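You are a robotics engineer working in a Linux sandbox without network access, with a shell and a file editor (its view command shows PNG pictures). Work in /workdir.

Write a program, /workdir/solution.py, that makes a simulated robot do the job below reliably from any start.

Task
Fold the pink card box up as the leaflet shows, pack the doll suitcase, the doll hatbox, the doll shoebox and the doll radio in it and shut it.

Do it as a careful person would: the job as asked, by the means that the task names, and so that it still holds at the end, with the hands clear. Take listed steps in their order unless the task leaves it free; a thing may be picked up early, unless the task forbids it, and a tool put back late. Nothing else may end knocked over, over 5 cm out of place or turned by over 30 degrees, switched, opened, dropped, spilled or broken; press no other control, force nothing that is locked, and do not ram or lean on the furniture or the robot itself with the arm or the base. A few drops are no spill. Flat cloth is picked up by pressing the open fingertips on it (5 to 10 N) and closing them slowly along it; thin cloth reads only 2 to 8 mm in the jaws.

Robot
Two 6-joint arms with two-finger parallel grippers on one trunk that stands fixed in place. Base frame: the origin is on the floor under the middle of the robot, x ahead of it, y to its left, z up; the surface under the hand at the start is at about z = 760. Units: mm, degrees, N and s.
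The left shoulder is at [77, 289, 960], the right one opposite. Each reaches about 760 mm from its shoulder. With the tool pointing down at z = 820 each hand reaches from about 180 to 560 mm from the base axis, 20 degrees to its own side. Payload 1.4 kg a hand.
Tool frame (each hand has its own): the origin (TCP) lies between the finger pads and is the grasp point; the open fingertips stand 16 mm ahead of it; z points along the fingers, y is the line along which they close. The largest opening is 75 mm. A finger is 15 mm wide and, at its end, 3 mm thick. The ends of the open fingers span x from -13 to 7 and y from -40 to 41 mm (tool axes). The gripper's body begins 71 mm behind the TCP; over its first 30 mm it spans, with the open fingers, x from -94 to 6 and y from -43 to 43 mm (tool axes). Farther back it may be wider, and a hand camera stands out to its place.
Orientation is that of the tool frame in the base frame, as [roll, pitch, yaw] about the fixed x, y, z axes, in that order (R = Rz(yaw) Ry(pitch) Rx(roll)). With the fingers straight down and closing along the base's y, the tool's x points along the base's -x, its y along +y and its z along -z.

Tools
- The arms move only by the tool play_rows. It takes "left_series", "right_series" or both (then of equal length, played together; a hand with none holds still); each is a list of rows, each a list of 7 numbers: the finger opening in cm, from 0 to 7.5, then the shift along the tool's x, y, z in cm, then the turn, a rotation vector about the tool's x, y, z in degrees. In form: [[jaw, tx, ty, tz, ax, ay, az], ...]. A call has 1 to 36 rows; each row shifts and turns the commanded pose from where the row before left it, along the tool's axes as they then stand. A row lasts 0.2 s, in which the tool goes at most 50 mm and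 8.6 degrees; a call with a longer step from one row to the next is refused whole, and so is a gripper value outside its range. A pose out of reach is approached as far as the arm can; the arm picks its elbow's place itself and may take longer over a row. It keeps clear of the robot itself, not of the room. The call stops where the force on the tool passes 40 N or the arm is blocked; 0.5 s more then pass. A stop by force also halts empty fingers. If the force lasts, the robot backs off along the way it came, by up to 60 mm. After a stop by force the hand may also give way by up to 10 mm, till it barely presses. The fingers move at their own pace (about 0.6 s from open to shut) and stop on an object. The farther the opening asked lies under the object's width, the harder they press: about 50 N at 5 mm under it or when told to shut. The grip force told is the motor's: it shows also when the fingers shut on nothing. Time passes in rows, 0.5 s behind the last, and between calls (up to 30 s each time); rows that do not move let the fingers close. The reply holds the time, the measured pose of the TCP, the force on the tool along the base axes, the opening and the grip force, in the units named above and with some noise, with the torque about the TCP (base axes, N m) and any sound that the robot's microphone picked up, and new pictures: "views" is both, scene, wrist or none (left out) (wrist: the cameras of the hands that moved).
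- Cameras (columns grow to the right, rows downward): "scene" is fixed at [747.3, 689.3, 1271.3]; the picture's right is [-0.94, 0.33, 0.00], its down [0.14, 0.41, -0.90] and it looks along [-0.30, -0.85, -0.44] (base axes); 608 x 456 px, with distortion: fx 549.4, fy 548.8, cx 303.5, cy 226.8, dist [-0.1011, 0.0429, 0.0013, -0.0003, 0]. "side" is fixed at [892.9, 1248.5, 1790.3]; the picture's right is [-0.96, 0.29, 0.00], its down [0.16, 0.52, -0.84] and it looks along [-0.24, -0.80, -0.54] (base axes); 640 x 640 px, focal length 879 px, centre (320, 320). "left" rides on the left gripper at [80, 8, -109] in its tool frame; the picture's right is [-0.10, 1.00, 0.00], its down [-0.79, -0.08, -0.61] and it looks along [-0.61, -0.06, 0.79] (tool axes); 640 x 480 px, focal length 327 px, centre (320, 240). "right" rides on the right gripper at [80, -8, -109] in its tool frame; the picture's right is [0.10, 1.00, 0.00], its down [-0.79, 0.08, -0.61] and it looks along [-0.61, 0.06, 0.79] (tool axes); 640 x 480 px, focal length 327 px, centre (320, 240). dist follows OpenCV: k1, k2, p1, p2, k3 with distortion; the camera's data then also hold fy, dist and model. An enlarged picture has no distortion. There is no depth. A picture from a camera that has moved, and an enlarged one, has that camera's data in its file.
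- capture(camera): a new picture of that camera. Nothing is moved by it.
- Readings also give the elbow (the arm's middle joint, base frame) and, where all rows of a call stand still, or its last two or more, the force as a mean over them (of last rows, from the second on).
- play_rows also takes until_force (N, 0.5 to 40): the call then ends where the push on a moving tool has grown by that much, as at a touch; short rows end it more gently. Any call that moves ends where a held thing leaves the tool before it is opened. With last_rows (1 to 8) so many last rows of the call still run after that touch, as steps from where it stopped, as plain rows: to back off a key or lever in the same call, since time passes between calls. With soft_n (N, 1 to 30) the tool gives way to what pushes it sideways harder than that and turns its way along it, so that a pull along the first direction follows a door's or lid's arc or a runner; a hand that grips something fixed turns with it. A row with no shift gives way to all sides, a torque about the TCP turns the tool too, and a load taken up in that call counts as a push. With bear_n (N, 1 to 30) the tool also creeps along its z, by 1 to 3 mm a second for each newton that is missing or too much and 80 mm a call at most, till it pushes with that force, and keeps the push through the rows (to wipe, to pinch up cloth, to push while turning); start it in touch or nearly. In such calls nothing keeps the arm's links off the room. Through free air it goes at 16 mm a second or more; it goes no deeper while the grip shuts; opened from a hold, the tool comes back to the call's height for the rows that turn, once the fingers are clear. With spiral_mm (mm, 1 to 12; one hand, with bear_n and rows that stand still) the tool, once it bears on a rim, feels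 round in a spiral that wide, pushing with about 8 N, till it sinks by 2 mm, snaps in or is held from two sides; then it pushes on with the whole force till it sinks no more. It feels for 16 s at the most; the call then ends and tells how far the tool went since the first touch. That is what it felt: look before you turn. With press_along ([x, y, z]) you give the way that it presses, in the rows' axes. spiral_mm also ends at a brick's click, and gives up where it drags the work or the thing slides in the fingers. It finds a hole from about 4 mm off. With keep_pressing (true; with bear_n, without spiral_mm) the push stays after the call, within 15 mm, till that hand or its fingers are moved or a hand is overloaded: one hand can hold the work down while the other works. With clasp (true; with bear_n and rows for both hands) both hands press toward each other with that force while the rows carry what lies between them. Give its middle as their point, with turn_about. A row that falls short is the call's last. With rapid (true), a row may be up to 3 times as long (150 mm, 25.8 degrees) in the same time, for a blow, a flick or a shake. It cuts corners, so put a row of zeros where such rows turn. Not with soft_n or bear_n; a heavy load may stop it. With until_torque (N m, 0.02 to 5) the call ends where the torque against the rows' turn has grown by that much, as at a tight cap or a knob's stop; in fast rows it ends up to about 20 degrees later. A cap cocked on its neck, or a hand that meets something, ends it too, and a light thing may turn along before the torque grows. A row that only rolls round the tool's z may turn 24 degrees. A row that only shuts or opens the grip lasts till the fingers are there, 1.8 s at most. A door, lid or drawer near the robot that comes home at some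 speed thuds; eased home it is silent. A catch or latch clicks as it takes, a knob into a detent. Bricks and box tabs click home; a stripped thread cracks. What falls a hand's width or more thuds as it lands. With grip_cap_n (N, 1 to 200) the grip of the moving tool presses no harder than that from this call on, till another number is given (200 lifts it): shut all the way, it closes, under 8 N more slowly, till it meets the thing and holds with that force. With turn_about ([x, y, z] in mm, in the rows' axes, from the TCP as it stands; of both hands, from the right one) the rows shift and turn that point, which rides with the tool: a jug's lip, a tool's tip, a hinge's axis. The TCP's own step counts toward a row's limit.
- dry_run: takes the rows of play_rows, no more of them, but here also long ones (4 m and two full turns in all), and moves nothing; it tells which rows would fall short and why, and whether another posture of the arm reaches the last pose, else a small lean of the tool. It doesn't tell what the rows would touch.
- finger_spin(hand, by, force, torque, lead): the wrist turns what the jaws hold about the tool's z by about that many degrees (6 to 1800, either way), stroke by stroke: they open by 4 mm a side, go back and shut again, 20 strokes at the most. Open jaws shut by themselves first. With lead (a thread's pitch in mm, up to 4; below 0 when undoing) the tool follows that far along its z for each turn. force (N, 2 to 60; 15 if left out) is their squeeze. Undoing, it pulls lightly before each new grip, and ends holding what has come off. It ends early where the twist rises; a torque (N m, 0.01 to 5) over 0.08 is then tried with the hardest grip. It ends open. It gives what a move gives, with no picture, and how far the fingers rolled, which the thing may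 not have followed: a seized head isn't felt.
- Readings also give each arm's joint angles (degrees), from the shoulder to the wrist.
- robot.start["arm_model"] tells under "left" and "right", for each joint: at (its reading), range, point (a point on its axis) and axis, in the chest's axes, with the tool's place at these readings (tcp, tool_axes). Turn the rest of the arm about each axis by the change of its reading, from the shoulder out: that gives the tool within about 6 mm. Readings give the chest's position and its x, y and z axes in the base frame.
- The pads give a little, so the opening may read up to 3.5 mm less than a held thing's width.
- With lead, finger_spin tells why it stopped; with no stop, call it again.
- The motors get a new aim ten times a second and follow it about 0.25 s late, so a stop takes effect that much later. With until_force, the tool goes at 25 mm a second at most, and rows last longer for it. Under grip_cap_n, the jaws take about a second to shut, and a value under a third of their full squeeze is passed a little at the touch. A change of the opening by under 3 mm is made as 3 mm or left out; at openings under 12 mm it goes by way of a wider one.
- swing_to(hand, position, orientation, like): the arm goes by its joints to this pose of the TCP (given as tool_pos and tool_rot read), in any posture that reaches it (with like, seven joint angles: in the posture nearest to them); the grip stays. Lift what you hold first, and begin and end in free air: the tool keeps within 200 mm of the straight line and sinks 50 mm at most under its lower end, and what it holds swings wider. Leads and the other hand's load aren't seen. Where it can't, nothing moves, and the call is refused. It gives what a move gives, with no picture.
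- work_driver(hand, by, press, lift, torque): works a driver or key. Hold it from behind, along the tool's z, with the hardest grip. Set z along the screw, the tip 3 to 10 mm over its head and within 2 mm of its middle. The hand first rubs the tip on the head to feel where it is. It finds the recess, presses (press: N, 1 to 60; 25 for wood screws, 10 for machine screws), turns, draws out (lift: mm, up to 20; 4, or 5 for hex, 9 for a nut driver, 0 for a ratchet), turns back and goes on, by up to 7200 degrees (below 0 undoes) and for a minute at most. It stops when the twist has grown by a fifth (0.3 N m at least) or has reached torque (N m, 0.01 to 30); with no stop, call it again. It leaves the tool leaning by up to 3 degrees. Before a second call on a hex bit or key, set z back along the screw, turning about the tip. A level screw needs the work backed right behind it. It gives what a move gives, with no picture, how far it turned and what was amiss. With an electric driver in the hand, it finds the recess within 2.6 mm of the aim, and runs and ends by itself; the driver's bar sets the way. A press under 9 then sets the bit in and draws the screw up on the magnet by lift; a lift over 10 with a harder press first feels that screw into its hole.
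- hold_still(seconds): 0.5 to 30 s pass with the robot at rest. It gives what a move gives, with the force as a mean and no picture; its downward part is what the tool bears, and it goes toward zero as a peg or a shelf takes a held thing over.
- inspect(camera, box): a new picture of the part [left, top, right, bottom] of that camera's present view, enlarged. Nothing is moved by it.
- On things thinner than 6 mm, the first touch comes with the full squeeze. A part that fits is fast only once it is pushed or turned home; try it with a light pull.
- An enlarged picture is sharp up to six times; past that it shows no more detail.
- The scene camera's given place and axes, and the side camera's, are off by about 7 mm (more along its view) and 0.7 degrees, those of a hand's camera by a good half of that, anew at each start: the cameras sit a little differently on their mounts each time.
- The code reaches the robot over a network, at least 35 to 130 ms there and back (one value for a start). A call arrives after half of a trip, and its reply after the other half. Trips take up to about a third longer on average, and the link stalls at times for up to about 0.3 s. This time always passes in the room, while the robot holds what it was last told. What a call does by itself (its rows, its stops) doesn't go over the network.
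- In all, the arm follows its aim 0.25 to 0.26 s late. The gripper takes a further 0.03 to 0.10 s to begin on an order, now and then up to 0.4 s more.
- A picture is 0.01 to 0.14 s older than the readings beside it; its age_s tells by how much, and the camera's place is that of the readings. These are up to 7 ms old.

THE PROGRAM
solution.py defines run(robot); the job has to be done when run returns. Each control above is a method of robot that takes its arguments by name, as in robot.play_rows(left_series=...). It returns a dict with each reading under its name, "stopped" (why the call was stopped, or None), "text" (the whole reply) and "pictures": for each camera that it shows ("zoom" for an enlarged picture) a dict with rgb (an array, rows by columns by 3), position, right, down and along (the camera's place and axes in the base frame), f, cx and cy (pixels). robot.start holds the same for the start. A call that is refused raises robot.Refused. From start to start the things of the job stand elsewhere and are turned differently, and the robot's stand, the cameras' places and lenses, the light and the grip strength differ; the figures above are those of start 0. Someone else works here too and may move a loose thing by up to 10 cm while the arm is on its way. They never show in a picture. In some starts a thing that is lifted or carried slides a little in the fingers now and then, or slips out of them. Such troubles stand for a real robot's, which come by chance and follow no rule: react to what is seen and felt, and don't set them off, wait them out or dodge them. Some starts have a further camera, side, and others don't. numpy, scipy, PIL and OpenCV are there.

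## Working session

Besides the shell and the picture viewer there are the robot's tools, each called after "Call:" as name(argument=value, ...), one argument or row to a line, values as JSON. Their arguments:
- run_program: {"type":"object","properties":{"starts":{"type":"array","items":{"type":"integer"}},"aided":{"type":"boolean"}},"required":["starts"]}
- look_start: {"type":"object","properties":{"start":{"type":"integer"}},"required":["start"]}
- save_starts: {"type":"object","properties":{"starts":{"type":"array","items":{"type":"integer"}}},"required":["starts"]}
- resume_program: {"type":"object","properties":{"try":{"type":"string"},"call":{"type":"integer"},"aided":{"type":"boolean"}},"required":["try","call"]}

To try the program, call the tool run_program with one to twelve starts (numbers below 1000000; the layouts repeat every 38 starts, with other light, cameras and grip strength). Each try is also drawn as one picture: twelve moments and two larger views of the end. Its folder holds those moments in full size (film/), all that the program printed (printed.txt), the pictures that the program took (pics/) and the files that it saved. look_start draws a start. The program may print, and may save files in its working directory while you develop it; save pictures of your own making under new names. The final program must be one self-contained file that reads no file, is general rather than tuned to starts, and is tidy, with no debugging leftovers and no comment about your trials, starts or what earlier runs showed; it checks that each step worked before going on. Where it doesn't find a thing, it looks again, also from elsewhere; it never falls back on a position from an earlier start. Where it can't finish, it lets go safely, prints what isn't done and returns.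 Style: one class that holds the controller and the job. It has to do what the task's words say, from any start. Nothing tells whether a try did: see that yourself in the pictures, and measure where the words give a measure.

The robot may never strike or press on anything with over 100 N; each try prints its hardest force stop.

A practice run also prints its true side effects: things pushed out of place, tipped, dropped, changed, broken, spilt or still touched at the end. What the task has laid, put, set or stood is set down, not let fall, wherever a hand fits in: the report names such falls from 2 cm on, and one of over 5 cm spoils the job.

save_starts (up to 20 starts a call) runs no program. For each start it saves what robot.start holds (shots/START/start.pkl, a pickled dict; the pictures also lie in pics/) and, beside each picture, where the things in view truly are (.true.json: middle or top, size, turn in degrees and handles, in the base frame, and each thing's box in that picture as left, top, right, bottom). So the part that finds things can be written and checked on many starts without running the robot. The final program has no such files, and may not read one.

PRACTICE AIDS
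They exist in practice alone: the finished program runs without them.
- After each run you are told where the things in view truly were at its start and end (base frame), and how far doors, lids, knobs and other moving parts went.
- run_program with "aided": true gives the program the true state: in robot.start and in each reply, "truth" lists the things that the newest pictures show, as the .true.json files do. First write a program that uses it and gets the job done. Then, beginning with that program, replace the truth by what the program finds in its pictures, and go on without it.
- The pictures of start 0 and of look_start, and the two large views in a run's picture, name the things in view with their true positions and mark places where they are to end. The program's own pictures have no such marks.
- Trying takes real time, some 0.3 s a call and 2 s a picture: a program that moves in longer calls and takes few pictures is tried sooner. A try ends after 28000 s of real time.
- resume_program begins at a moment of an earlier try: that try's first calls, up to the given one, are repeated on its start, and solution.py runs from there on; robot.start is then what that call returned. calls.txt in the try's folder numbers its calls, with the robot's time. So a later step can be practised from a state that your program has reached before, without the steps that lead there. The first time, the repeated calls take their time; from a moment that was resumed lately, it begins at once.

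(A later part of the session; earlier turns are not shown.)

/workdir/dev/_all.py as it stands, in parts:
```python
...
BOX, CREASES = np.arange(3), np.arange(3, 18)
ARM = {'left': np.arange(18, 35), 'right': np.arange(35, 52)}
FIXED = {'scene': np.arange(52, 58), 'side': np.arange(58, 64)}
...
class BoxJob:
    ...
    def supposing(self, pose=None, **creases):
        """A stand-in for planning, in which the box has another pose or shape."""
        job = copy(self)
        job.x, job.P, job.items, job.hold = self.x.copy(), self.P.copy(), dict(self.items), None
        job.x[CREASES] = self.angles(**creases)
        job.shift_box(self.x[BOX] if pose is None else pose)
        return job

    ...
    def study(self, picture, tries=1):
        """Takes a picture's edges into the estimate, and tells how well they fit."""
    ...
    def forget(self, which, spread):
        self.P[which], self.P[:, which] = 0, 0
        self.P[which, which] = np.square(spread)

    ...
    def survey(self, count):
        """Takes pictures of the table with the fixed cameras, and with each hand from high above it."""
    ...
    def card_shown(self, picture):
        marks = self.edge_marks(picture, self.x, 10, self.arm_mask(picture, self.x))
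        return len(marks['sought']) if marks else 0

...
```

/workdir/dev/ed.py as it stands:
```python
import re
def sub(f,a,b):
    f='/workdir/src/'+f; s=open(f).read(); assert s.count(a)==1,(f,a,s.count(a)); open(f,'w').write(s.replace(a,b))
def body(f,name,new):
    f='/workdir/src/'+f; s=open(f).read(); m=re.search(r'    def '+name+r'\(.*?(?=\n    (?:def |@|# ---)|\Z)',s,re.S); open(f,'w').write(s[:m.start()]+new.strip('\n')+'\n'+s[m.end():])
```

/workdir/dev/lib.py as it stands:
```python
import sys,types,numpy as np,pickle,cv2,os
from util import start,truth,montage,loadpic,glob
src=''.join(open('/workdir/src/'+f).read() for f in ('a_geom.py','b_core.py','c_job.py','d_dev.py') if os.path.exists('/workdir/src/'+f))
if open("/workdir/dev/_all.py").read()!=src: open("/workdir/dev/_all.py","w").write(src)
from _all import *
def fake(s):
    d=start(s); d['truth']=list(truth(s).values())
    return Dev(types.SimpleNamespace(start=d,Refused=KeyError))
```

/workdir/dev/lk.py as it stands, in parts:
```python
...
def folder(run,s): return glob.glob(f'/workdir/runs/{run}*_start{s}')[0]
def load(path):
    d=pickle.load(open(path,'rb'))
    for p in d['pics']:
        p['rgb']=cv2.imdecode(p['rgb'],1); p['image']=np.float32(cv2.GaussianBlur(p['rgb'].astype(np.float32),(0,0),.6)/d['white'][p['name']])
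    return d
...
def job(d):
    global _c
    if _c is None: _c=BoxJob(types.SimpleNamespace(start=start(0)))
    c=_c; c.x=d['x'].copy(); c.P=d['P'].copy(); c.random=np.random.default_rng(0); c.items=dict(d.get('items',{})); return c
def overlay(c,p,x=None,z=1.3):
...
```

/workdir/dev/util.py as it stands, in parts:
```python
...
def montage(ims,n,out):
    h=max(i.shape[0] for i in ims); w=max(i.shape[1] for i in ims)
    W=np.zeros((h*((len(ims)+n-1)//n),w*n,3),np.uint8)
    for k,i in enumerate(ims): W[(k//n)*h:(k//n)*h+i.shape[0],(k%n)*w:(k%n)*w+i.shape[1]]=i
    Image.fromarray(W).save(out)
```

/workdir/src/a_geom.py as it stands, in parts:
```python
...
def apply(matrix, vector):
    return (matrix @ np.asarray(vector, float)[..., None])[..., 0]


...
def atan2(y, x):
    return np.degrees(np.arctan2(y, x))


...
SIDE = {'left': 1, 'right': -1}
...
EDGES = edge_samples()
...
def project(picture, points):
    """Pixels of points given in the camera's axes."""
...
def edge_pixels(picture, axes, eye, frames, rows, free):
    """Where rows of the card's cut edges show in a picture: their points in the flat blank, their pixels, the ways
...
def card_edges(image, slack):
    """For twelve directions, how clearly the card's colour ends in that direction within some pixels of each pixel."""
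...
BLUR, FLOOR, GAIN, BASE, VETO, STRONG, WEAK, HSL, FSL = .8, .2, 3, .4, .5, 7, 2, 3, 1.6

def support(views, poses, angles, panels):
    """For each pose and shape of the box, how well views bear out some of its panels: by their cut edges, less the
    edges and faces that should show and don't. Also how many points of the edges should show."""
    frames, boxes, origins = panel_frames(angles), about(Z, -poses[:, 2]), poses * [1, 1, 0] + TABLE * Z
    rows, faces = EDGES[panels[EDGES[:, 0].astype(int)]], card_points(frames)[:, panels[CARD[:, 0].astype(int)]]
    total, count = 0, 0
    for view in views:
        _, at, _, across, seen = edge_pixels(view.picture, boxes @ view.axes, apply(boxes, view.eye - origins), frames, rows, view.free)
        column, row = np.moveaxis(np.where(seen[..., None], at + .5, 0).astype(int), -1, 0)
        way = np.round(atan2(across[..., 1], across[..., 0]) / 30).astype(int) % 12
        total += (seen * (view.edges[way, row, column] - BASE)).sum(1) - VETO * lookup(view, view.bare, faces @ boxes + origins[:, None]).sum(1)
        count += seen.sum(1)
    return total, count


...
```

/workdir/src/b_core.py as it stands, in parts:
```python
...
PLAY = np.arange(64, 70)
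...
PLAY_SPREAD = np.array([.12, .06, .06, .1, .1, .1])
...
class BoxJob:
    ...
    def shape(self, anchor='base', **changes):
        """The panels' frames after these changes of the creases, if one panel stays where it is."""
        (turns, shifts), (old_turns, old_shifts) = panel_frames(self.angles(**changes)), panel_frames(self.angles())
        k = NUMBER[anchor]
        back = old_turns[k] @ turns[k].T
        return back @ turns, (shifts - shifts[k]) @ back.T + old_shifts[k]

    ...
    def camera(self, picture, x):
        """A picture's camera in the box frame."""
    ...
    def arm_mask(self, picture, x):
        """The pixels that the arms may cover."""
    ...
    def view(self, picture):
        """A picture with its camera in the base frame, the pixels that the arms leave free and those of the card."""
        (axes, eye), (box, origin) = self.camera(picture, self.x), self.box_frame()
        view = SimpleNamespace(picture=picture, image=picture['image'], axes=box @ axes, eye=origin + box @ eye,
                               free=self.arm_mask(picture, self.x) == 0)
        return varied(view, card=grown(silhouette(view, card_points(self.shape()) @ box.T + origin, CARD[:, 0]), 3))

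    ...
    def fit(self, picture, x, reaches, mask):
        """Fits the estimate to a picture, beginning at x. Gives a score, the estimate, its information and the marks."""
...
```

```bash
cd /workdir; sed -n 178,282p src/b_core.py | grep -v '^$'; sed -n 600,686p src/b_core.py | grep -v '^$'
```

```text
        return cover(views, in_room(np.array([pose]), card_points(panel_frames(angles)))[0], CARD[:, 0])
    def find_box(self, pictures):
        """Finds the box anywhere on the table. Gives its likeliest pose, the likeliest that is turned the other
        way round, and the area of card that bears them out."""
        views = [self.view(picture) for picture in pictures]
        masks = [card_colour(view.image) for view in views]
        votes = ndimage.gaussian_filter(matches(views, masks) ** 2, 12)
        spot, angles = GROUND[np.unravel_index(votes.argmax(), votes.shape)], self.angles()
        views = [weighed(view, 2 * mask - 1, spot, 4) for view, mask in zip(views, masks)]
        starts = [np.r_[(spot - about(Z, yaw) @ card_points(self.shape()).mean(0))[:2], yaw] for yaw in range(0, 360, 30)]
        fits = [climb(lambda pose: self.card_cover(views, pose, angles), start, [24, 24, 12], 1) for start in starts]
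        fits = sorted((climb(lambda pose: self.card_cover(views, pose, angles), pose, [6, 6, 3], 2) for _, pose in fits),
                      key=lambda fit: -fit[0])
        area, best = fits[0]
        return [best] + [pose for _, pose in fits if cos(pose[2] - best[2]) < 0][:1], area
    def settle(self, poses, pictures):
        """Studies pictures with the box near each of some poses in turn, and keeps the estimate that fits them best."""
        trials = []
        for job in map(self.supposing, poses):
            job.forget(BOX, [15, 15, 2])
            order = sorted(pictures, key=lambda picture: (picture['name'] in FIXED, job.card_shown(picture)), reverse=True)
            trials.append((sum(max(job.study(picture, tries=6), 0) for picture in order), job))
        self.trace('settle', [(round(a), j.x[BOX]) for a, j in trials])
        job = max(trials, key=lambda trial: trial[0])[1]
        self.x, self.P, self.items = job.x, job.P, job.items
    def find_items(self, names, pictures):
        """Finds items by their colours and sizes, and tells whether all are there. Things that lie together are preferred."""
        views, scores = [self.view(picture) for picture in pictures], {}
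        for name in names:
            votes = matches(views, [grown(tinted(view.image, ITEMS[name][1], view.card), 3, -3) > 0 for view in views])
            scores[name] = ndimage.gaussian_filter(votes, 2) - 2 * ndimage.gaussian_filter(votes, 9)
        company = sum(grown(score.clip(0), 28) for score in scores.values())
        company *= self.table is None or self.field[..., 5] > 0
        spots = {name: GROUND[np.unravel_index((score * company).argmax(), score.shape)] for name, score in scores.items()}
        return all([self.fit_item(name, views, np.r_[spot[:2], 0, 4]) for name, spot in spots.items()])
    def screened(self, view, place):
        """The pixels of a view that show panels nearer than a place of the base frame."""
        (turns, shifts), (axes, origin) = self.shape(), self.box_frame()
        sides = ((((np.array([view.eye, place]) - origin) @ axes)[:, None] - shifts) * turns[:, :, 2]).sum(-1)
        nearer = (sides.prod(0) < 0)[CARD[:, 0].astype(int)]
        return silhouette(view, in_room(self.x[None, BOX], card_points((turns, shifts))[nearer])[0], CARD[nearer, 0])
    def fit_item(self, name, views, pose, reach=45):
        """Fits an item to its colour and to the edges of its top near a pose, and tells whether it is there."""
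        middle, shown = np.r_[pose[:2], TABLE + pose[3] + 9], []
        around = middle + reach * np.array([[cos(a), sin(a), z] for a in range(0, 360, 30) for z in (-.3, .3)])
        for view in views:
            coloured = grown(tinted(view.image, ITEMS[name][1], view.card) & silhouette(view, around, 0 * around[:, 0]), -1, 1) > 0
            blobs = cv2.findContours(np.uint8(grown(coloured, 6)), cv2.RETR_EXTERNAL, cv2.CHAIN_APPROX_SIMPLE)[0]
            if blobs:
                coloured &= cv2.fillPoly(0 * np.uint8(coloured), [max(blobs, key=cv2.contourArea)], 1) > 0
                filled = cv2.fillConvexPoly(0 * np.uint8(coloured), cv2.convexHull(np.int32(np.argwhere(coloured)[:, ::-1])), 1)
                view = varied(view, free=view.free & ~self.screened(view, middle))
                light = np.log(view.image + 25)
                edges = np.minimum(np.linalg.norm(grown(light, 1) - grown(light, -1), axis=2), .2) * view.free
                edges = cv2.GaussianBlur(edges, (0, 0), view.picture['f'] / np.linalg.norm(view.eye - middle))
                shown.append(varied(weighed(view, 1.4 * filled - .4, middle, 1), edges=edges))
        if max((view.weights.clip(0).sum() for view in shown), default=0) < 400:
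            return False
        def score(place):
            points = item_points(name, np.r_[place, pose[3]])
            return cover(shown, points, 0 * points[:, 0]) + \
                sum(5000 * sample(view.edges, project(view.picture, (points[None, 1::2] - view.eye) @ view.axes)).mean() for view in shown)
        start = max((np.r_[pose[:2] + step, 0] for step in product(np.arange(25 - reach, reach - 24, 10), repeat=2)), key=score)
        _, place = max((climb(score, start + yaw * Z, [8, 8, 16], 3) for yaw in pose[2] + np.arange(-45, 91, 45)), key=lambda fit: fit[0])
        self.items[name] = np.r_[place[:2], pose[2] + (name != 'hatbox') * ((place[2] - pose[2] + 90) % 180 - 90), pose[3]]
        return True
    def map_room(self, pictures):
        """Finds the bare table top around the flat blank, and how high the things on it may reach."""
        views, blank = [self.view(picture) for picture in pictures], in_room(self.x[None, BOX], card_points(self.shape()))[0]
        layers, marks = [], []
        for view in views:
            light = np.log(cv2.GaussianBlur(view.image, (0, 0), .8) + 25)
            card = grown(view.card * card_colour(view.image), 4)
            busy = (np.linalg.norm(grown(light, 1) - grown(light, -1), axis=2) > .13) | (np.ptp(light, axis=2) > .22)
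            layers.append(np.dstack([view.free, view.free * grown(busy & view.free & (card == 0), 9, -9, 2)]))
            grey = light.mean(2)
            wires = grown(grey - cv2.medianBlur(cv2.medianBlur(grey, 5), 5), 2)
            mark = lookup(view, np.dstack([view.free, grown(grey, 2) - grown(grey, -2), wires]), GROUND + 2 * Z)
            mark = np.ma.array(mark, mask=np.repeat(mark[..., :1] < .99, 3, 2))
            marks.append(mark - np.percentile(mark.compressed().reshape(-1, 3), 30, axis=0))
        heights, solid = 0, True
        for z in range(0, 280, 10):
            count = cv2.GaussianBlur(sum(lookup(view, layer, GROUND + z * Z) for view, layer in zip(views, layers)), (0, 0), 1)
            solid = solid & (count[..., 1] > .7 * count[..., 0] - .3)
            heights = np.where(solid, 1.1 * z + 22, heights)
        card = np.zeros(heights.shape)
        card[cells(blank[:, :2])] = 1
        card = grown(card, 4, -4)
        heights = grown(heights * (card == 0), 4, -4) * grown(heights > 0, 4, -6, 2) * (card == 0)
        items = np.min([np.linalg.norm(GROUND[..., :2] - pose[:2], axis=-1) for pose in self.items.values()], 0)
        self.field = distance_field(np.min([heights, 12 + 4 * np.maximum(items - 80, 0), np.where(AFAR > 310, 330, 70)], 0))
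        _, edges, wires = np.moveaxis(np.ma.median(np.ma.array(marks), 0).filled(1), -1, 0)
        marked = (grown(ndimage.gaussian_filter(edges, .7) > .02, -1, 1) > 0) | (edges > .07) | (ndimage.gaussian_filter(wires, .7) > .005)
        patches = ndimage.label(grown(~marked & (grown(card, 3) == 0), -2, 2))[0]
        beside = in_room(self.x[None, BOX], np.array([(x, y, 0) for x in (-180, 180) for y in range(-40, 260, 10)], float))[0]
        bare = np.isin(patches, patches[cells(beside[:, :2])]) & (patches > 0)
        self.table = inside((bare | (grown(card, 5) > 0)) & (heights == 0))
        self.play(hand, goals, jaws, extra * GIVE / np.maximum(shift_by(hand, goals, extra), GIVE)[:, None])
        self.force[hand] = forces[-1]
    def leans(self, most=60, count=6000):
        """Random tool axes that lean from straight down by no more than so much."""
        lean, bearing = most * np.sqrt(self.random.random(count)), self.random.uniform(0, 360, count)
        return turn(np.c_[cos(bearing), sin(bearing), 0 * lean] * lean[:, None]) @ \
            about(Z, self.random.uniform(0, 360, count)) @ DOWN
    # ------------------------------------------------------------ looking around
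    def lookouts(self, hand, low, high, steep, count=60000):
        """Random joint readings with the fingers between two corners (box frame) and the camera looking down at
        least so steeply; and the camera's axes and place at each."""
        axes = self.leans(70, count)
        places = self.random.uniform(low, high, (count, 3))
        q, room = self.joints(hand, places, axes)
        eyes, axes = places + axes @ MOUNT[hand][1], axes @ MOUNT[hand][0]
        good = (room > 7) & (axes[:, 2, 2] < -sin(steep)) & (q[:, 1] > -40)
        return q[good], axes[good], eyes[good]
    @staticmethod
    def in_sight(axes, eyes, points):
        """For each of a hand camera's poses, which points lie in the part of its picture that the hand leaves free."""
        x, y, z = np.moveaxis((points - eyes[:, None]) @ axes, -1, 0)
        return (abs(x) < .9 * z) & (y > -.68 * z) & (y < .12 * z)
    def survey(self, count):
        """Takes pictures of the table with the fixed cameras, and with each hand from high above it."""
        pictures = []
        ground = np.array([(x, y, z) for x in range(-450, 451, 50) for y in range(-300, 451, 50) for z in (0, 150)], float)
        worth = np.exp(-(ground[:, :2] ** 2).sum(1) / 450 ** 2) * (in_room(self.x[None, BOX], ground)[0, :, 0] > 150)
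        for hand in ('right', 'left'):
            self.bring({OTHER[hand]: (PARK, 75)})
            q, axes, eyes = (part[:800] for part in self.lookouts(hand, (-450, -450, 335), (450, 450, 390), 45))
            sight = self.in_sight(axes, eyes, ground) * (self.clearance(hand, q, 75) > 12)[:, None]
            fresh = np.minimum(.2 + 2 * self.in_sight(axes, eyes, card_points(self.shape())).mean(1), 1)
            for _ in range(count):
                best = (sight @ worth * fresh * np.exp(-np.linalg.norm(q - self.reading(hand), axis=1) / 250)).argmax()
                worth *= 1 - .25 * sight[best]
                fresh *= 1 - np.exp(-((eyes - eyes[best]) ** 2).sum(1) / 90 ** 2)
                self.bring({hand: (q[best], 75)})
                pictures.append(self.shoot(hand))
        self.bring({'left': (PARK, 75)})
        return [self.shoot(name) for name in self.fixed] + pictures
    def calibrate(self, hand, count=4):
        """Looks at the blank from several sides and from near by, so that the estimate learns the arm's errors."""
        q, axes, eyes = self.lookouts(hand, (-170, -140, 70), (170, 140, 150), 35)
        q = q[self.in_sight(axes, eyes, card_points(self.shape())[::5]).mean(1) > .45][:200]
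        q = q[self.clearance(hand, q, 75) > 35]
        apart = np.full(len(q), 1e3) - np.linalg.norm(q - self.reading(hand), axis=1)
        for _ in range(min(count, len(q))):
            best = apart.argmax()
            apart = np.minimum(apart, np.linalg.norm((q - q[best]) * [2, 1.5, 1, 1, 1.5, .6], axis=1))
            self.bring({hand: (q[best], 75)}, margin=25)
            self.study(self.shoot(hand), tries=3)
    def look_around(self):
        """Finds the blank, the items and what stands around them, and learns the errors of arms and cameras."""
        first = [self.develop(name, picture) for name, picture in self.reply['pictures'].items()]
        self.fixed = {picture['name']: picture for picture in first if picture['name'] in FIXED}
        self.x[BOX] = self.find_box(first)[0][0]
        for hand in SIDE:
            self.travel(hand, [np.r_[self.reading(hand)[0], PARK[1:]]], 75)
        for count in (7, 9):
            pictures = self.survey(count)
            poses, area = self.find_box(pictures)
            if area < 1e5:
                continue
            for hand in SIDE:
                self.study_fingers(hand, pictures)
            self.settle(poses, pictures)
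            if self.find_items(ITEMS, pictures):
                break
        else:
            raise GivenUp("the blank or an item isn't to be seen")
        self.map_room(pictures)
        for hand in SIDE:
            self.calibrate(hand)
            self.bring({hand: (PARK, 75)})
    def card_shown(self, picture):
        marks = self.edge_marks(picture, self.x, 10, self.arm_mask(picture, self.x))
        return len(marks['sought']) if marks else 0
    def close_up(self, name):
```

```bash
cd /workdir/dev; cat > st.py <<'E'
import os; os.environ['OMP_NUM_THREADS']=os.environ['OPENBLAS_NUM_THREADS']='1'
from lk import *
import time
for s in (2,4,25):
    d=load(folder('076',s)+'/survey.pkl'); c=job(d); c.trace=lambda *a:None
    j=c.supposing(d['poses'][0]); j.forget(BOX,[15,15,2])
    order=sorted(d['pics'],key=lambda p:(p['name'] in FIXED,j.card_shown(p)),reverse=True); t=time.time()
    print(s,[(p['name'][0],j.card_shown(p),round(max(j.study(p,tries=6),-99))) for p in order],time.time()-t)
    for h in SIDE: print(h,j.x[ARM[h]].round(1))
    at=pickle.load(open(sorted(glob.glob(folder('076',s)+'/at*.pkl'))[0],'rb'))
    for h in SIDE: print(' run',h,at['x'][ARM[h]].round(1))
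E
python st.py; ls /workdir/runs/*/survey.pkl | wc -l; ls /workdir/runs/*/survey.pkl | sed 's/.*runs.//;s/.survey.pkl//' | tr '\n' ' '
```

```text
2 [('s', 453, 374), ('s', 452, 357), ('l', 447, 341), ('r', 372, 330), ('r', 352, 104), ('r', 346, 98), ('r', 337, 243), ('l', 329, 301), ('r', 341, 265), ('l', 316, 15), ('l', 299, 214), ('r', 288, 237), ('l', 231, 207), ('l', 182, 143), ('r', 187, 168), ('l', 0, -99)] 8.113902807235718
left [ 1.2  0.7  0.2 -2.5  0.4  2.6 -2.4  2.1  8.  -0.5 -0.2  0.1  1.2 12.9  6.6  0.2 -0.4]
right [-0.1  0.1 -0.   3.   2.4  0.6  3.5  1.9 -1.6  0.2  0.3 -0.1 12.9 10.6 -2.6  0.1 -0.5]
 run left [ 2.4  1.3 -1.2 -0.8 -0.3  3.9 -2.8  6.1  8.6  1.1 -0.1  0.2  4.4 12.9  5.3  0.1 -0.2]
 run right [ 0.3  0.  -0.1  2.9  2.5  0.6  3.5  1.9 -1.4  0.2  0.3 -0.1 14.5  9.7 -2.9  0.1 -0.5]
4 [('s', 449, 325), ('s', 447, 366), ('l', 434, 351), ('r', 427, 353), ('l', 431, 375), ('l', 405, 358), ('l', 458, 401), ('r', 392, 343), ('r', 361, 331), ('l', 333, 266), ('l', 294, 244), ('r', 302, 273), ('l', 269, 233), ('r', 258, 219), ('r', 137, 113), ('r', 171, 157)] 7.447960615158081
left [ 0.2  0.2  0.   2.6  2.6  2.5  0.1 -1.3  3.6 -0.4  0.1 -0.2 -1.2  0.2 -3.3  0.2 -0.4]
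right [ 0.3  0.1  1.1  3.5 -1.4  1.  -1.1 -4.1 -2.9  0.  -0.3 -0.1 10.7 -3.   1.5 -0.1 -0.2]
 run left [ 0.3  0.1  0.6  2.2  2.6  2.8  0.4 -1.4  3.8 -0.4  0.  -0.1  1.1 -2.5 -1.8  0.1 -0.4]
 run right [-2.   0.3  0.1  2.8 -2.1 -1.  -5.1 -2.3 -2.2  0.8  1.2  0.1  8.6  3.2 -0.9  0.3 -0. ]
25 [('s', 450, 368), ('s', 449, 354), ('l', 439, 396), ('l', 391, 338), ('r', 369, 292), ('l', 366, 313), ('r', 364, 304), ('l', 351, 318), ('r', 330, 287), ('r', 306, 257), ('l', 327, 264), ('l', 295, 251), ('r', 272, 209), ('l', 246, 191), ('r', 247, 202), ('r', 231, 185)] 7.590862512588501
left [ -0.3   0.5  -1.    0.8   2.6  -0.7  -0.7   1.6 -10.1  -0.3  -0.2  -0.1  -3.5  -8.9  -2.9   0.   -0.2]
right [ 1.1  0.2 -0.6 -1.2  1.4  1.3  1.7 -4.6 -3.1  0.  -0.3  0.1 -2.6 -4.6  0.3 -0.2 -0.3]
 run left [ -0.3   0.4  -1.    0.9   2.6  -0.7  -0.6   1.6 -10.   -0.3  -0.2  -0.1  -3.4  -8.7  -2.9   0.   -0.2]
 run right [ 1.1  0.1 -0.7 -1.   1.5  1.4  1.6 -4.7 -3.  -0.  -0.3  0.1 -2.7 -4.3 -0.2 -0.2 -0.3]
18
057_start25 058_start13 058_start16 058_start22 058_start3 058_start6 072_start0 072_start25 072_start3 072_start33 072_start34 072_start9 076_start1 076_start2 076_start25 076_start33 076_start4 076_start5 
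```

```bash
cd /workdir/dev; cat util.py | head -30; ls ../runs/076_start4/pics | grep png | sed -n 1,40p | tr '\n' ' '; grep -n "MOUNT" ../src/a_geom.py
```

```text
import json,glob,pickle,numpy as np,cv2
from PIL import Image
def truth(s):
    T={}
    for f in glob.glob(f'/workdir/shots/{s}/pics/*.true.json'):
        for t in json.load(open(f))['things']: T[t['name']]=t
    return T
def start(s): return pickle.load(open(f'/workdir/shots/{s}/start.pkl','rb'))
def Rz(a):
    a=np.radians(a); return np.array([[np.cos(a),-np.sin(a),0],[np.sin(a),np.cos(a),0],[0,0,1]])
def proj(p,P):
    R=np.array([p['right'],p['down'],p['along']],float)
    q=(np.asarray(P,float)-np.array(p['position']))@R.T
    x=q[...,0]/q[...,2]; y=q[...,1]/q[...,2]
    if 'dist' in p:
        k1,k2,p1,p2,k3=p['dist']; r2=x*x+y*y; g=1+k1*r2+k2*r2*r2+k3*r2**3
        x,y=x*g+2*p1*x*y+p2*(r2+2*x*x), y*g+p1*(r2+2*y*y)+2*p2*x*y
    u=np.stack([p['f']*x+p['cx'],p.get('fy',p['f'])*y+p['cy']],-1)
    u[q[...,2]<=0]=-1e4
    return u
def rect(p,c,yaw,x0,x1,y0,y1,sc,z=763):
    X,Y=np.meshgrid(np.arange(x0,x1,1/sc),np.arange(y1,y0,-1/sc))
    P=np.stack([X,Y,0*X],-1)@Rz(yaw).T+np.array([c[0],c[1],z])
    u=proj(p,P).astype(np.float32)
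    return cv2.remap(p['rgb'],u[...,0],u[...,1],cv2.INTER_CUBIC)
def loadpic(path):
    p=json.load(open(path[:-4]+'.json')); p['rgb']=np.array(Image.open(path).convert('RGB')); return p
def montage(ims,n,out):
    h=max(i.shape[0] for i in ims); w=max(i.shape[1] for i in ims)
    W=np.zeros((h*((len(ims)+n-1)//n),w*n,3),np.uint8)
000_left.png 000_right.png 000_scene.png 000_side.png 011_right.png 014_right.png 017_right.png 024_right.png 030_right.png 034_right.png 037_right.png 044_left.png 047_left.png 050_left.png 056_left.png 059_left.png 063_left.png 067_left.png 071_scene.png 072_side.png 083_zoom.png 084_zoom.png 085_left.png 086_right.png 1008_zoom.png 1009_zoom.png 1010_left.png 1011_right.png 1018_zoom.png 1019_zoom.png 1020_left.png 1021_right.png 1026_zoom.png 1027_zoom.png 1028_left.png 1029_right.png 1044_zoom.png 1045_zoom.png 1046_right.png 1057_left.png 83:MOUNT = {hand: (np.array([[-.0976 * s, .9952, 0], [-.787, -.0772 * s, -.6122], [-.6093, -.0597 * s, .7907]]).T,
```

```bash
cd /workdir; sed -n 394,600p src/b_core.py | grep -v '^$'; for s in 1 2 25 33 5; do ls runs/076_start$s/pics | grep png | sort -n | sed -n 19,26p | tr '\n' ' '; echo; done
```

```text
    def card_gaps(self, centres, radii, frames, skip):
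        """The least distance of balls from the table and from each panel."""
        gaps = {'table': (centres[..., 2] - radii).min(-1)}
        columns, radii = np.moveaxis(centres, -1, 0).astype(np.float32, 'C'), np.float32(radii)
        for k, name in enumerate(NAMES):
            if name not in skip:
                corners = PANELS[name][3] @ frames[0][k][:, :2].T + frames[1][k]
                middle, half = np.float32([(corners.max(0) + corners.min(0)) / 2, np.ptp(corners, axis=0) / 2 + 3])
                beyond = reduce(np.maximum, [abs(columns[i] - middle[i]) - half[i] for i in range(3)]) - radii
                near = beyond < 20
                beyond[near] = panel_gap(frames, name, centres[near]) - np.broadcast_to(radii, near.shape)[near]
                gaps[name] = beyond.min(-1)
        return gaps
    def item_gap(self, name, points):
        """About how far points of the base frame are from an item."""
        pose, size = self.items[name], np.array(ITEMS[name][0])
        x, y, z = np.moveaxis(abs((points - [*pose[:2], TABLE + pose[3] + size[2] / 2]) @ about(Z, pose[2])), -1, 0)
        beside = np.hypot(x, y) - size[0] / 2 if name == 'hatbox' else np.maximum(x - size[0] / 2, y - size[1] / 2)
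        return np.maximum(beside, z - size[2] / 2)
    def room_gaps(self, points):
        """Distance of points of the base frame from the things around and the items that are still to be packed."""
        loose = [self.item_gap(name, points).clip(0) for name in self.items if not self.packed(name)]
        return reduce(np.minimum, loose, self.field[cells(points)])
    def gaps(self, hand, q, opening, frames=None, skip=(), other=None):
        """The arm's least distance from the table, the card, the things around and the other arm."""
        centres, radii = self.arm_balls(hand, q, opening)
        fingers, radii = radii == 0, radii + LOOSE
        gaps = self.card_gaps(centres, radii, frames or panel_frames(self.angles()), skip)
        axes, origin = self.box_frame()
        world = centres @ axes.T + origin
        around = self.field[cells(world)] - radii
        gaps['room'] = around[..., ~fingers if 'low things' in skip else slice(None)].min(-1)
        low = world[..., 2] - radii < TABLE + 60
        for name in self.items.keys() - set(skip):
            gaps[name] = np.full(low.shape, 35.)
            gaps[name][low] = self.item_gap(name, world[low]) - np.broadcast_to(radii, low.shape)[low]
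            gaps[name] = gaps[name].min(-1)
        if 'arm' not in skip:
            other = (self.reading(OTHER[hand]), self.jaw[OTHER[hand]]) if other is None else other
            gaps['arm'] = self.apart(hand, q, opening, *other)
        return gaps
    def apart(self, hand, q, opening, other_q, other_opening):
        """The least distance between the arms."""
        (mine, radii), (theirs, _) = self.arm_balls(hand, q, opening), self.arm_balls(OTHER[hand], other_q, other_opening)
        big = (radii > 0) | (np.arange(len(radii)) % 9 == 0)
        mine, theirs, radii = np.float32(mine[..., big, :]), np.float32(theirs[..., big, :]), np.float32(radii + LOOSE)[big]
        squares = (mine ** 2).sum(-1)[..., None] + (theirs ** 2).sum(-1)[..., None, :] - 2 * mine @ np.swapaxes(theirs, -1, -2)
        return (np.sqrt(np.maximum(squares, 0)) - radii[:, None] - radii).min((-1, -2))
    def beam_gap(self, hand, q):
        """The arm's least distance from the robot's beam."""
        centres, radii = self.arm_balls(hand, q, 0)
        centres = in_room(self.x[None, BOX], centres)[0]
        return (np.linalg.norm(centres - np.clip(centres, *BEAM), axis=-1) - radii).min(-1)
    def clearance(self, hand, q, opening, **options):
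        return np.min(list(self.gaps(hand, q, opening, **options).values()), 0)
    def way_between(self, hand, start, end, opening, margin, other, tries):
        """Joint readings of a free way from start to end, through as few stops as can be found."""
        def free(a, b):
            q = np.linspace(a, b, int(abs(b - a).max() / 2.5) + 2)
            ease = np.minimum(abs(q - start).max(1) / 2 + ends[0], abs(q - end).max(1) / 2 + ends[1])
            return (self.clearance(hand, q, opening, other=other) >= np.minimum(margin, ease)).all()
        ends = self.clearance(hand, np.array([start, end]), opening, other=other) - 1
        if self.apart(hand, end, opening, *other) < 3:
            return None
        if free(start, end):
            return [end]
        trees = [[[start]], [[end]]]
        for count in range(tries):
            tree, facing = trees[count % 2], trees[1 - count % 2]
            branch = tree[self.random.integers(len(tree))]
            stop = branch[-1] + self.random.random() * .5 * (facing[0][0] - branch[-1]) + \
                self.random.random() * (self.random.normal(size=6) * [10, 8, 12, 20, 20, 30] - [0, 15, 0, 0, 0, 0])
            stop = np.clip(stop, LIMITS[:, 0] + 6, LIMITS[:, 1] - 6)
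            if inverse(hand, *forward(hand, stop))[1] < 3 or abs(inverse(hand, *forward(hand, stop))[0] - stop).max() > .1 \
                    or not free(branch[-1], stop):
                continue
            tree.append(branch + [stop])
            for rest in sorted(facing, key=lambda b: len(b) * 30 + abs(b[-1] - stop).max())[:3]:
                if free(stop, rest[-1]):
                    way = tree[-1] + rest[::-1]
                    return (way[::-1] if count % 2 else way)[1:]
        return None
    # ------------------------------------------------------------ moving
    def rows(self, hand, goals, jaws, extra):
        """Rows that lead the joints through these readings, with an allowance for their friction, and each row's goal."""
        rows, numbers, last, (old_place, old_axes) = [], [], self.goal[hand], self.aim[hand]
        for i, (goal, jaw) in enumerate(zip(goals, jaws)):
            order = goal + self.drag[hand] * np.clip((goal - last) / .06, -1, 1) + extra[i]
            place, axes = forward(hand, np.clip(order, *(LIMITS + [1, -1]).T))
            swing = turn_of(old_axes.T @ axes)
            count = int(max(np.linalg.norm(place - old_place) / 48, np.linalg.norm(swing) / 8.4)) + 1
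            for j in range(count):
                shift = (old_axes @ turn(swing * j / count)).T @ (place - old_place) / count
                rows.append([float(v) for v in (np.clip(jaw, 0, 75) / 10, *shift / 10, *swing / count)])
            numbers += [i] * count
            last, old_place, old_axes = goal, place, axes
        return rows, numbers
    def play(self, hand, goals, jaws, extra=0., resumes=3):
        """Moves a hand as far as its rows are in reach. It goes on if card merely slips out between open fingers."""
        jaws, extra = np.broadcast_to(jaws, len(goals)), np.broadcast_to(extra, (len(goals), 6))
        rows, numbers = self.rows(hand, goals, jaws, extra)
        for first in range(0, len(rows), 36):
            part = rows[first:first + 36]
            short = re.search(r'fall short: rows? (\d+).*', self.robot.dry_run(**{hand + '_series': part})['text'])
            part = part[:int(short[1]) - 1] if short else part
            if part and not self.send(hand, part):
                slip = re.search(r'row (\d+).*left the tool', self.reply['stopped'])
                done = slip and numbers[first + min(int(slip[1]), len(part)) - 1]
                if not (slip and resumes and jaws[done] > 3):
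                    raise Stopped(f"the {hand} arm was stopped: {self.reply['stopped']}")
                if self.hold and self.hold.hand != hand:
                    self.pin(self.hold, self.hold.press)
                return self.play(hand, goals[done:], jaws[done:], extra[done:], resumes - 1)
            if short:
                self.stay(hand)
                raise Stopped(f'the {hand} arm would {short[0]}')
        self.goal[hand] = goals[-1]
    def send(self, hand, rows, **options):
        """Plays rows and tells whether they ran to their end."""
        self.reply = self.robot.play_rows(**{hand + '_series': rows}, **options)
        self.clicks += self.reply['text'].count('click')
        for row in np.array(rows):
            place, axes = self.aim[hand]
            self.aim[hand], self.jaw[hand] = (place + 10 * axes @ row[1:4], axes @ turn(row[4:])), 10 * row[0]
        return self.heed_stop()
    def heed_stop(self):
        """After a stop, both hands rest where they have got to. Tells whether the last move ran to its end."""
        for hand in SIDE if self.reply['stopped'] else ():
            self.stay(hand)
            self.aim[hand] = forward(hand, self.reading(hand))
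        return not self.reply['stopped']
    def stay(self, hand):
        """Takes the pose that a hand has got to as its goal, with no push, and gives its place."""
        self.goal[hand], self.force[hand] = self.reading(hand), 0 * Z
        return self.tool(hand)[0]
    def clamp(self, hand, jaw, force=200):
        """Moves the fingers alone, and gives the opening that they come to."""
        for _ in range(3):
            if self.send(hand, [[float(jaw) / 10, 0, 0, 0, 0, 0, 0]] * 2, grip_cap_n=force):
                break
        return self.opening(hand)
    def travel(self, hand, way, jaw):
        """Takes a hand through free air, by way of these joint readings."""
        stops = [self.reading(hand), *way]
        goals = []
        for a, b in zip(stops[:-1], stops[1:]):
            places, axes = forward(hand, np.linspace(a, b, 9))
            length = np.linalg.norm(np.diff(places, axis=0), axis=1).max() * 8
            swing = np.linalg.norm(turn_of(np.swapaxes(axes[:-1], 1, 2) @ axes[1:]), axis=1).max() * 8
            count = int(max(length / 34, swing / 6)) + 2
            share = np.linspace(0, 1, count + 1)[1:, None]
            goals += list(a + (b - a) * (share - .1 * sin(360 * share)))
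        self.play(hand, goals, jaw)
        if shift_by(hand, goals[-1], self.reading(hand) - goals[-1]) > 9:
            self.aim_anew(hand)
    def aim_anew(self, hand):
        """Sends a hand to its goal by its pose, since rows that fall a little short leave its aim off unnoticed."""
        place, axes = forward(hand, self.goal[hand])
        self.trace('RESYNC', hand, self.reading(hand) - self.goal[hand], self.reply[OTHER[hand] + '_contact_force'])
        with suppress(self.robot.Refused):
            self.reply = self.robot.swing_to(hand=hand, position=place.tolist(), like=np.insert(self.goal[hand], 2, 0).tolist(),
                                             orientation=Rotation.from_matrix(axes).as_euler('xyz', degrees=True).tolist())
            self.aim[hand] = place, axes
            self.trace('RESYNC', self.reply['stopped'], self.reading(hand) - self.goal[hand], self.reply[OTHER[hand] + '_contact_force'])
            self.heed_stop()
    def push(self, hand, q, force, tip=(0, 0, 15)):
        """What to add to joint readings so that a point of the tool pushes with a force (box frame)."""
        place, axes = forward(hand, q)
        lever = jacobian(hand, q, (place + axes @ np.array(tip, float))[..., None, :])
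        return np.degrees(apply(lever, np.asarray(force, float) @ self.arm_frame(hand)[0]) / STIFFNESS)
    def follow(self, hand, places, axes=None, jaws=None, forces=0., tip=(0, 0, 15), step=4):
        """Leads the tool through poses of the box frame, while a point of it pushes with these forces."""
        places = np.reshape(places, (-1, 3))
        last = (*self.tool(hand, self.goal[hand]), self.jaw[hand], self.force[hand])
        keys = zip(places, np.broadcast_to(last[1] if axes is None else axes, (len(places), 3, 3)),
                   np.broadcast_to(last[2] if jaws is None else jaws, len(places)), np.broadcast_to(forces, places.shape))
        path = []
        for key in keys:
            swing = turn_of(key[1] @ last[1].T)
            length = max(np.linalg.norm(key[0] - last[0]), 1.5 * np.linalg.norm(swing), abs(key[2] - last[2]) / 2)
            for u in np.linspace(0, 1, int(max(length / step, np.linalg.norm(key[3] - last[3]) / 4)) + 2)[1:]:
                path.append([turn(u * swing) @ last[1] if i == 1 else last[i] + u * (key[i] - last[i]) for i in range(4)])
            last = key
        places, axes, jaws, forces = map(np.array, zip(*path))
        goals = self.joints(hand, places, axes)[0]
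        extra = self.push(hand, goals, forces, tip)
        self.play(hand, goals, jaws, extra * GIVE / np.maximum(shift_by(hand, goals, extra), GIVE)[:, None])
079_scene.png 080_side.png 091_zoom.png 092_zoom.png 093_left.png 094_right.png 113_zoom.png 114_zoom.png 
068_scene.png 069_side.png 080_zoom.png 081_zoom.png 082_left.png 083_right.png 098_zoom.png 099_zoom.png 
071_scene.png 072_side.png 083_zoom.png 084_zoom.png 085_left.png 086_right.png 110_zoom.png 111_zoom.png 
067_scene.png 068_side.png 079_zoom.png 080_zoom.png 081_left.png 082_right.png 104_zoom.png 105_zoom.png 
083_scene.png 084_side.png 095_zoom.png 096_zoom.png 097_left.png 098_right.png 119_zoom.png 120_zoom.png 
```

```bash
cd /workdir/dev; cat > st2.py <<'E'
import os; os.environ['OMP_NUM_THREADS']=os.environ['OPENBLAS_NUM_THREADS']='1'
from lk import *
d=load(folder('076',2)+'/survey.pkl'); c=job(d); c.trace=lambda *a:None
j=c.supposing(d['poses'][0]); j.forget(BOX,[15,15,2])
order=sorted(d['pics'],key=lambda p:(p['name'] in FIXED,j.card_shown(p)),reverse=True); ims=[]
for p in order:
    n=j.card_shown(p); s=j.study(p,tries=6)
    if s<.5*n and n>50: ims.append(cv2.resize(overlay(j,p),(640,480))); print(p['name'],n,s,p.get('age_s'),p['joints'][p['name']])
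montage(ims,2,'/workdir/m1.png')
E
python st2.py
```

```text
right 352 103.75700304904142 0.048 [ -13.3  -31.2   99.7   79.6   83.1 -103.2]
right 346 98.26562847064275 0.045 [ 29.7  -9.5  88.   75.6 111.  -90.6]
left 316 14.828905019784974 0.032 [  37.4  -26.2   98.7   76.6  100.9 -101.9]
```

View /workdir/m1.png

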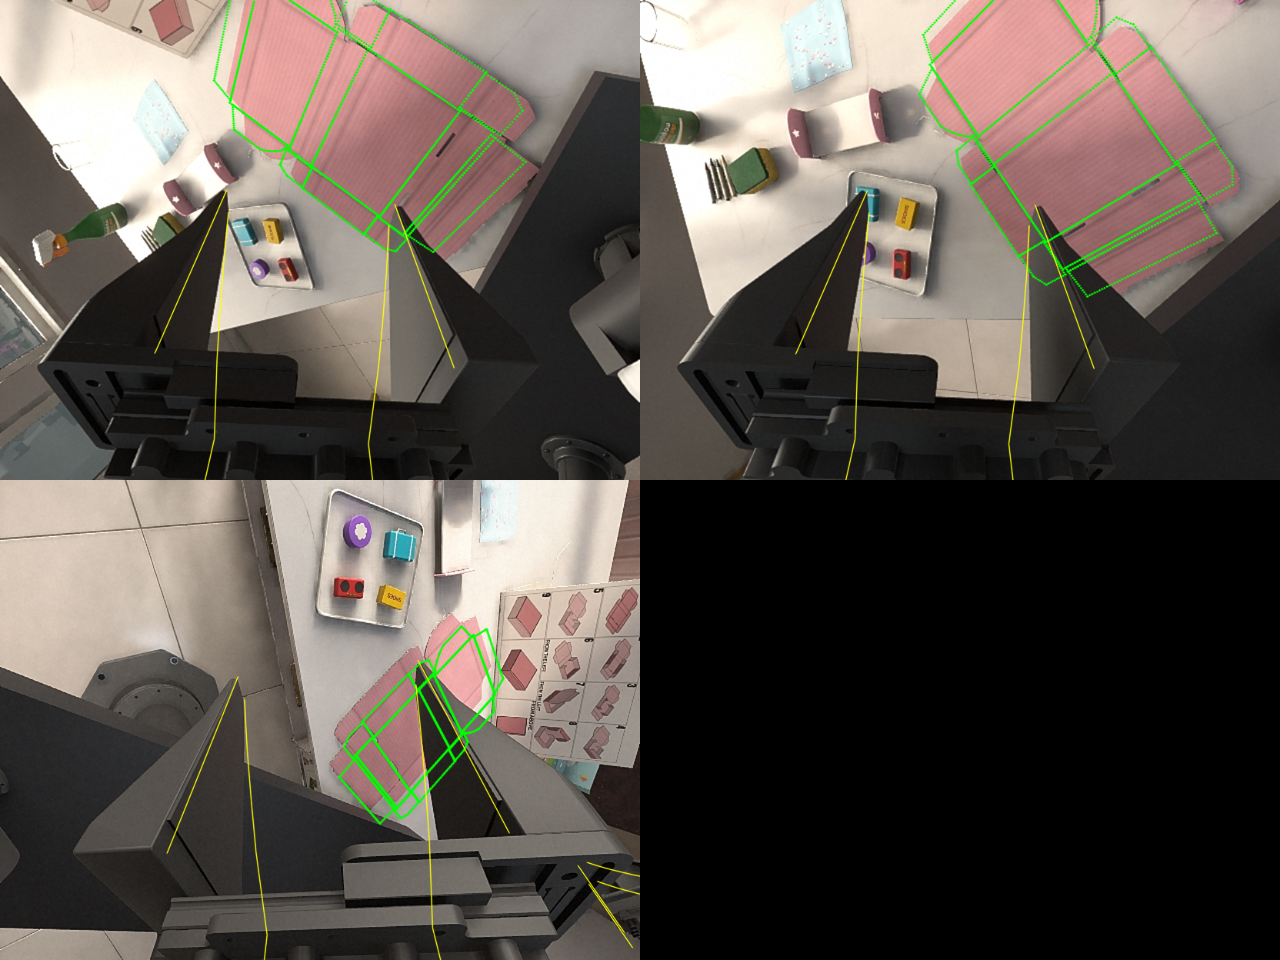

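```bash
cd /workdir/dev; python - <<'E'
from ed import *
body('b_core.py','study','''
    def guesses(self, picture, mask, count):
        """Those of many draws from the estimate's spread that put the card's edges nearest to a picture's."""
        turns, shifts = frames = self.shape()
        flat, _, _, across, seen = edge_pixels(picture, *self.camera(picture, self.x), frames, EDGES, mask == 0)
        k, edges = EDGES[seen, 0].astype(int), card_edges(picture['image'], 6) * (mask == 0)
        points = apply(turns[k], flat[seen]) + shifts[k]
        draws = self.random.multivariate_normal(self.x, 1.5 * self.P, 400)
        axes, eyes = map(np.array, zip(*(self.camera(picture, x) for x in draws)))
        scores = edge_strength(edges, project(picture, (points - eyes[:, None]) @ axes), across[seen]).sum(1)
        return list(draws[np.argsort(-scores)[:count]])

    def study(self, picture, guesses=0, least=.45):
        """Takes a picture's edges into the estimate if at least a share of them fits, and tells how many did."""
        self.forget(PLAY, PLAY_SPREAD)
        self.x[PLAY] = 0
        mask = self.arm_mask(picture, self.x)
        starts = [self.x] + (self.guesses(picture, mask, guesses) if guesses else [])
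        reaches = (16, 10, 6, 3, 3) if guesses else (10, 6, 3, 3)
        score, x, information, marks = max((self.fit(picture, x, reaches, mask) for x in starts), key=lambda fit: fit[0])
        if marks is None or score < least * len(marks['sought']):
            return 0
        self.x, self.P = x, np.linalg.inv(information)
        return score
''')
sub('a_geom.py','''def support(views''','''def edge_strength(edges, pixels, across):
    """How clearly the card's colour ends at pixels, in the directions given across its edge."""
    column, row = np.moveaxis(np.clip(pixels + .5, 0, np.array(edges.shape[:0:-1]) - 1).astype(int), -1, 0)
    return edges[np.round(atan2(across[..., 1], across[..., 0]) / 30).astype(int) % 12, row, column]


def support(views''')
sub('a_geom.py','''        column, row = np.moveaxis(np.where(seen[..., None], at + .5, 0).astype(int), -1, 0)
        way = np.round(atan2(across[..., 1], across[..., 0]) / 30).astype(int) % 12
        total += (seen * (view.edges[way, row, column] - BASE)).sum(1) - VETO''','''        total += (seen * (edge_strength(view.edges, at, across) - BASE)).sum(1) - VETO''')
E
cat > st3.py <<'E'
import os; os.environ['OMP_NUM_THREADS']=os.environ['OPENBLAS_NUM_THREADS']='1'
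from lk import *
import time
from multiprocessing import Pool
cv2.setNumThreads(1)
def one(a):
    f,seed=a
    d=load(f); c=job(d); c.trace=lambda *a:None; c.random=np.random.default_rng(seed)
    if seed%2: d['pics']=[p for p in d['pics'] if p['name']!='side']
    j=c.supposing(d['poses'][0]); j.forget(BOX,[15,15,2])
    order=sorted(d['pics'],key=lambda p:(p['name'] in FIXED,j.card_shown(p)),reverse=True); t=time.time()
    o=[]
    for p in order:
        s=j.study(p,3,.6); n=j.card_shown(p)
        if n>40: o.append(p['name'][0]+str(round(10*s/n)))
    return f.split('/')[-2],seed,' '.join(o),round(time.time()-t)
F=sorted(glob.glob('/workdir/runs/07[26]*/survey.pkl'))
with Pool(2) as p:
    for r in p.map(one,list(product(F,(0,1)))): print(*r)
E
python st3.py
```

```text
072_start0 0 s8 s8 l9 l8 r9 l8 r9 r0 r9 l9 l9 r9 r8 r8 l8 l8 9
072_start0 1 s8 l9 l8 r9 l8 r9 r0 r9 l9 l9 r9 r8 r9 l8 l8 8
072_start25 0 s8 s8 l9 l9 r8 l9 r8 l9 r9 r9 l8 l8 l8 r7 r8 r8 9
072_start25 1 s8 l9 l8 r8 l9 r9 l9 r9 r9 l8 l8 l8 r7 r8 r8 9
072_start3 0 s8 s9 r9 l8 l8 l8 r8 r9 r9 l8 r8 l8 r9 l9 l8 r9 9
072_start3 1 s8 r9 l8 l8 l8 r8 r9 r9 l8 r8 l8 r9 l9 l8 r9 9
072_start33 0 s9 s7 l9 l9 l9 r9 r9 l8 l9 l9 r8 r8 r9 r9 l9 r9 8
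072_start33 1 s7 l9 l9 l9 r9 r9 l8 l9 l9 r8 r8 r9 r9 l9 r9 7
072_start34 0 s8 s9 l0 r9 l8 l8 r9 r8 l9 l9 l8 r9 l7 r9 r9 r9 8
072_start34 1 s8 l0 r9 l8 l8 r9 r8 l9 l9 l8 r9 l7 r9 r9 r9 8
072_start9 0 s7 s8 l7 l7 l0 l7 r7 r6 r7 r8 r8 l0 l7 r8 r8 l8 8
072_start9 1 s8 l7 l0 l0 l7 r7 r6 r7 r8 r8 l0 l7 r8 r8 l9 7
076_start1 0 s7 s8 l0 l0 l8 r9 l8 r8 r8 r9 l8 r9 l8 r7 l7 r8 8
076_start1 1 s7 l0 l0 l8 r9 l8 r8 r8 r9 l8 r9 l8 r7 l7 r8 9
076_start2 0 s8 s8 l8 r9 r9 r8 r9 l9 r9 l0 l9 r8 l9 l8 r9 8
076_start2 1 s8 l8 r9 r0 r8 r9 l9 r9 l0 l9 r8 l9 l8 r9 7
076_start25 0 s8 s8 l9 l9 r8 l9 r0 l9 r8 r8 l8 l9 r7 l8 r7 r8 9
076_start25 1 s8 l9 l9 r8 l9 r8 l9 r9 r8 l8 l9 r8 l8 r8 r8 8
076_start33 0 s9 s7 l9 l9 l9 r9 r9 l8 l9 l8 r8 r8 r9 r9 l9 r9 9
076_start33 1 s7 l9 l9 l9 r9 r9 l8 l9 l8 r9 r8 r9 r9 l9 r9 8
076_start4 0 s7 s8 l9 r9 l9 l9 l9 r9 r9 l8 l8 r9 l9 r9 r9 r9 9
076_start4 1 s7 l8 r9 l9 l9 l9 r9 r9 l8 l8 r9 l9 r9 r9 r9 9
076_start5 0 s8 s8 l8 r9 l8 l7 l8 l9 l8 r8 r9 r9 r9 r9 r9 l8 9
076_start5 1 s8 l8 r9 l9 l7 l8 l9 l8 r8 r9 r8 r9 r9 r9 l8 8
```

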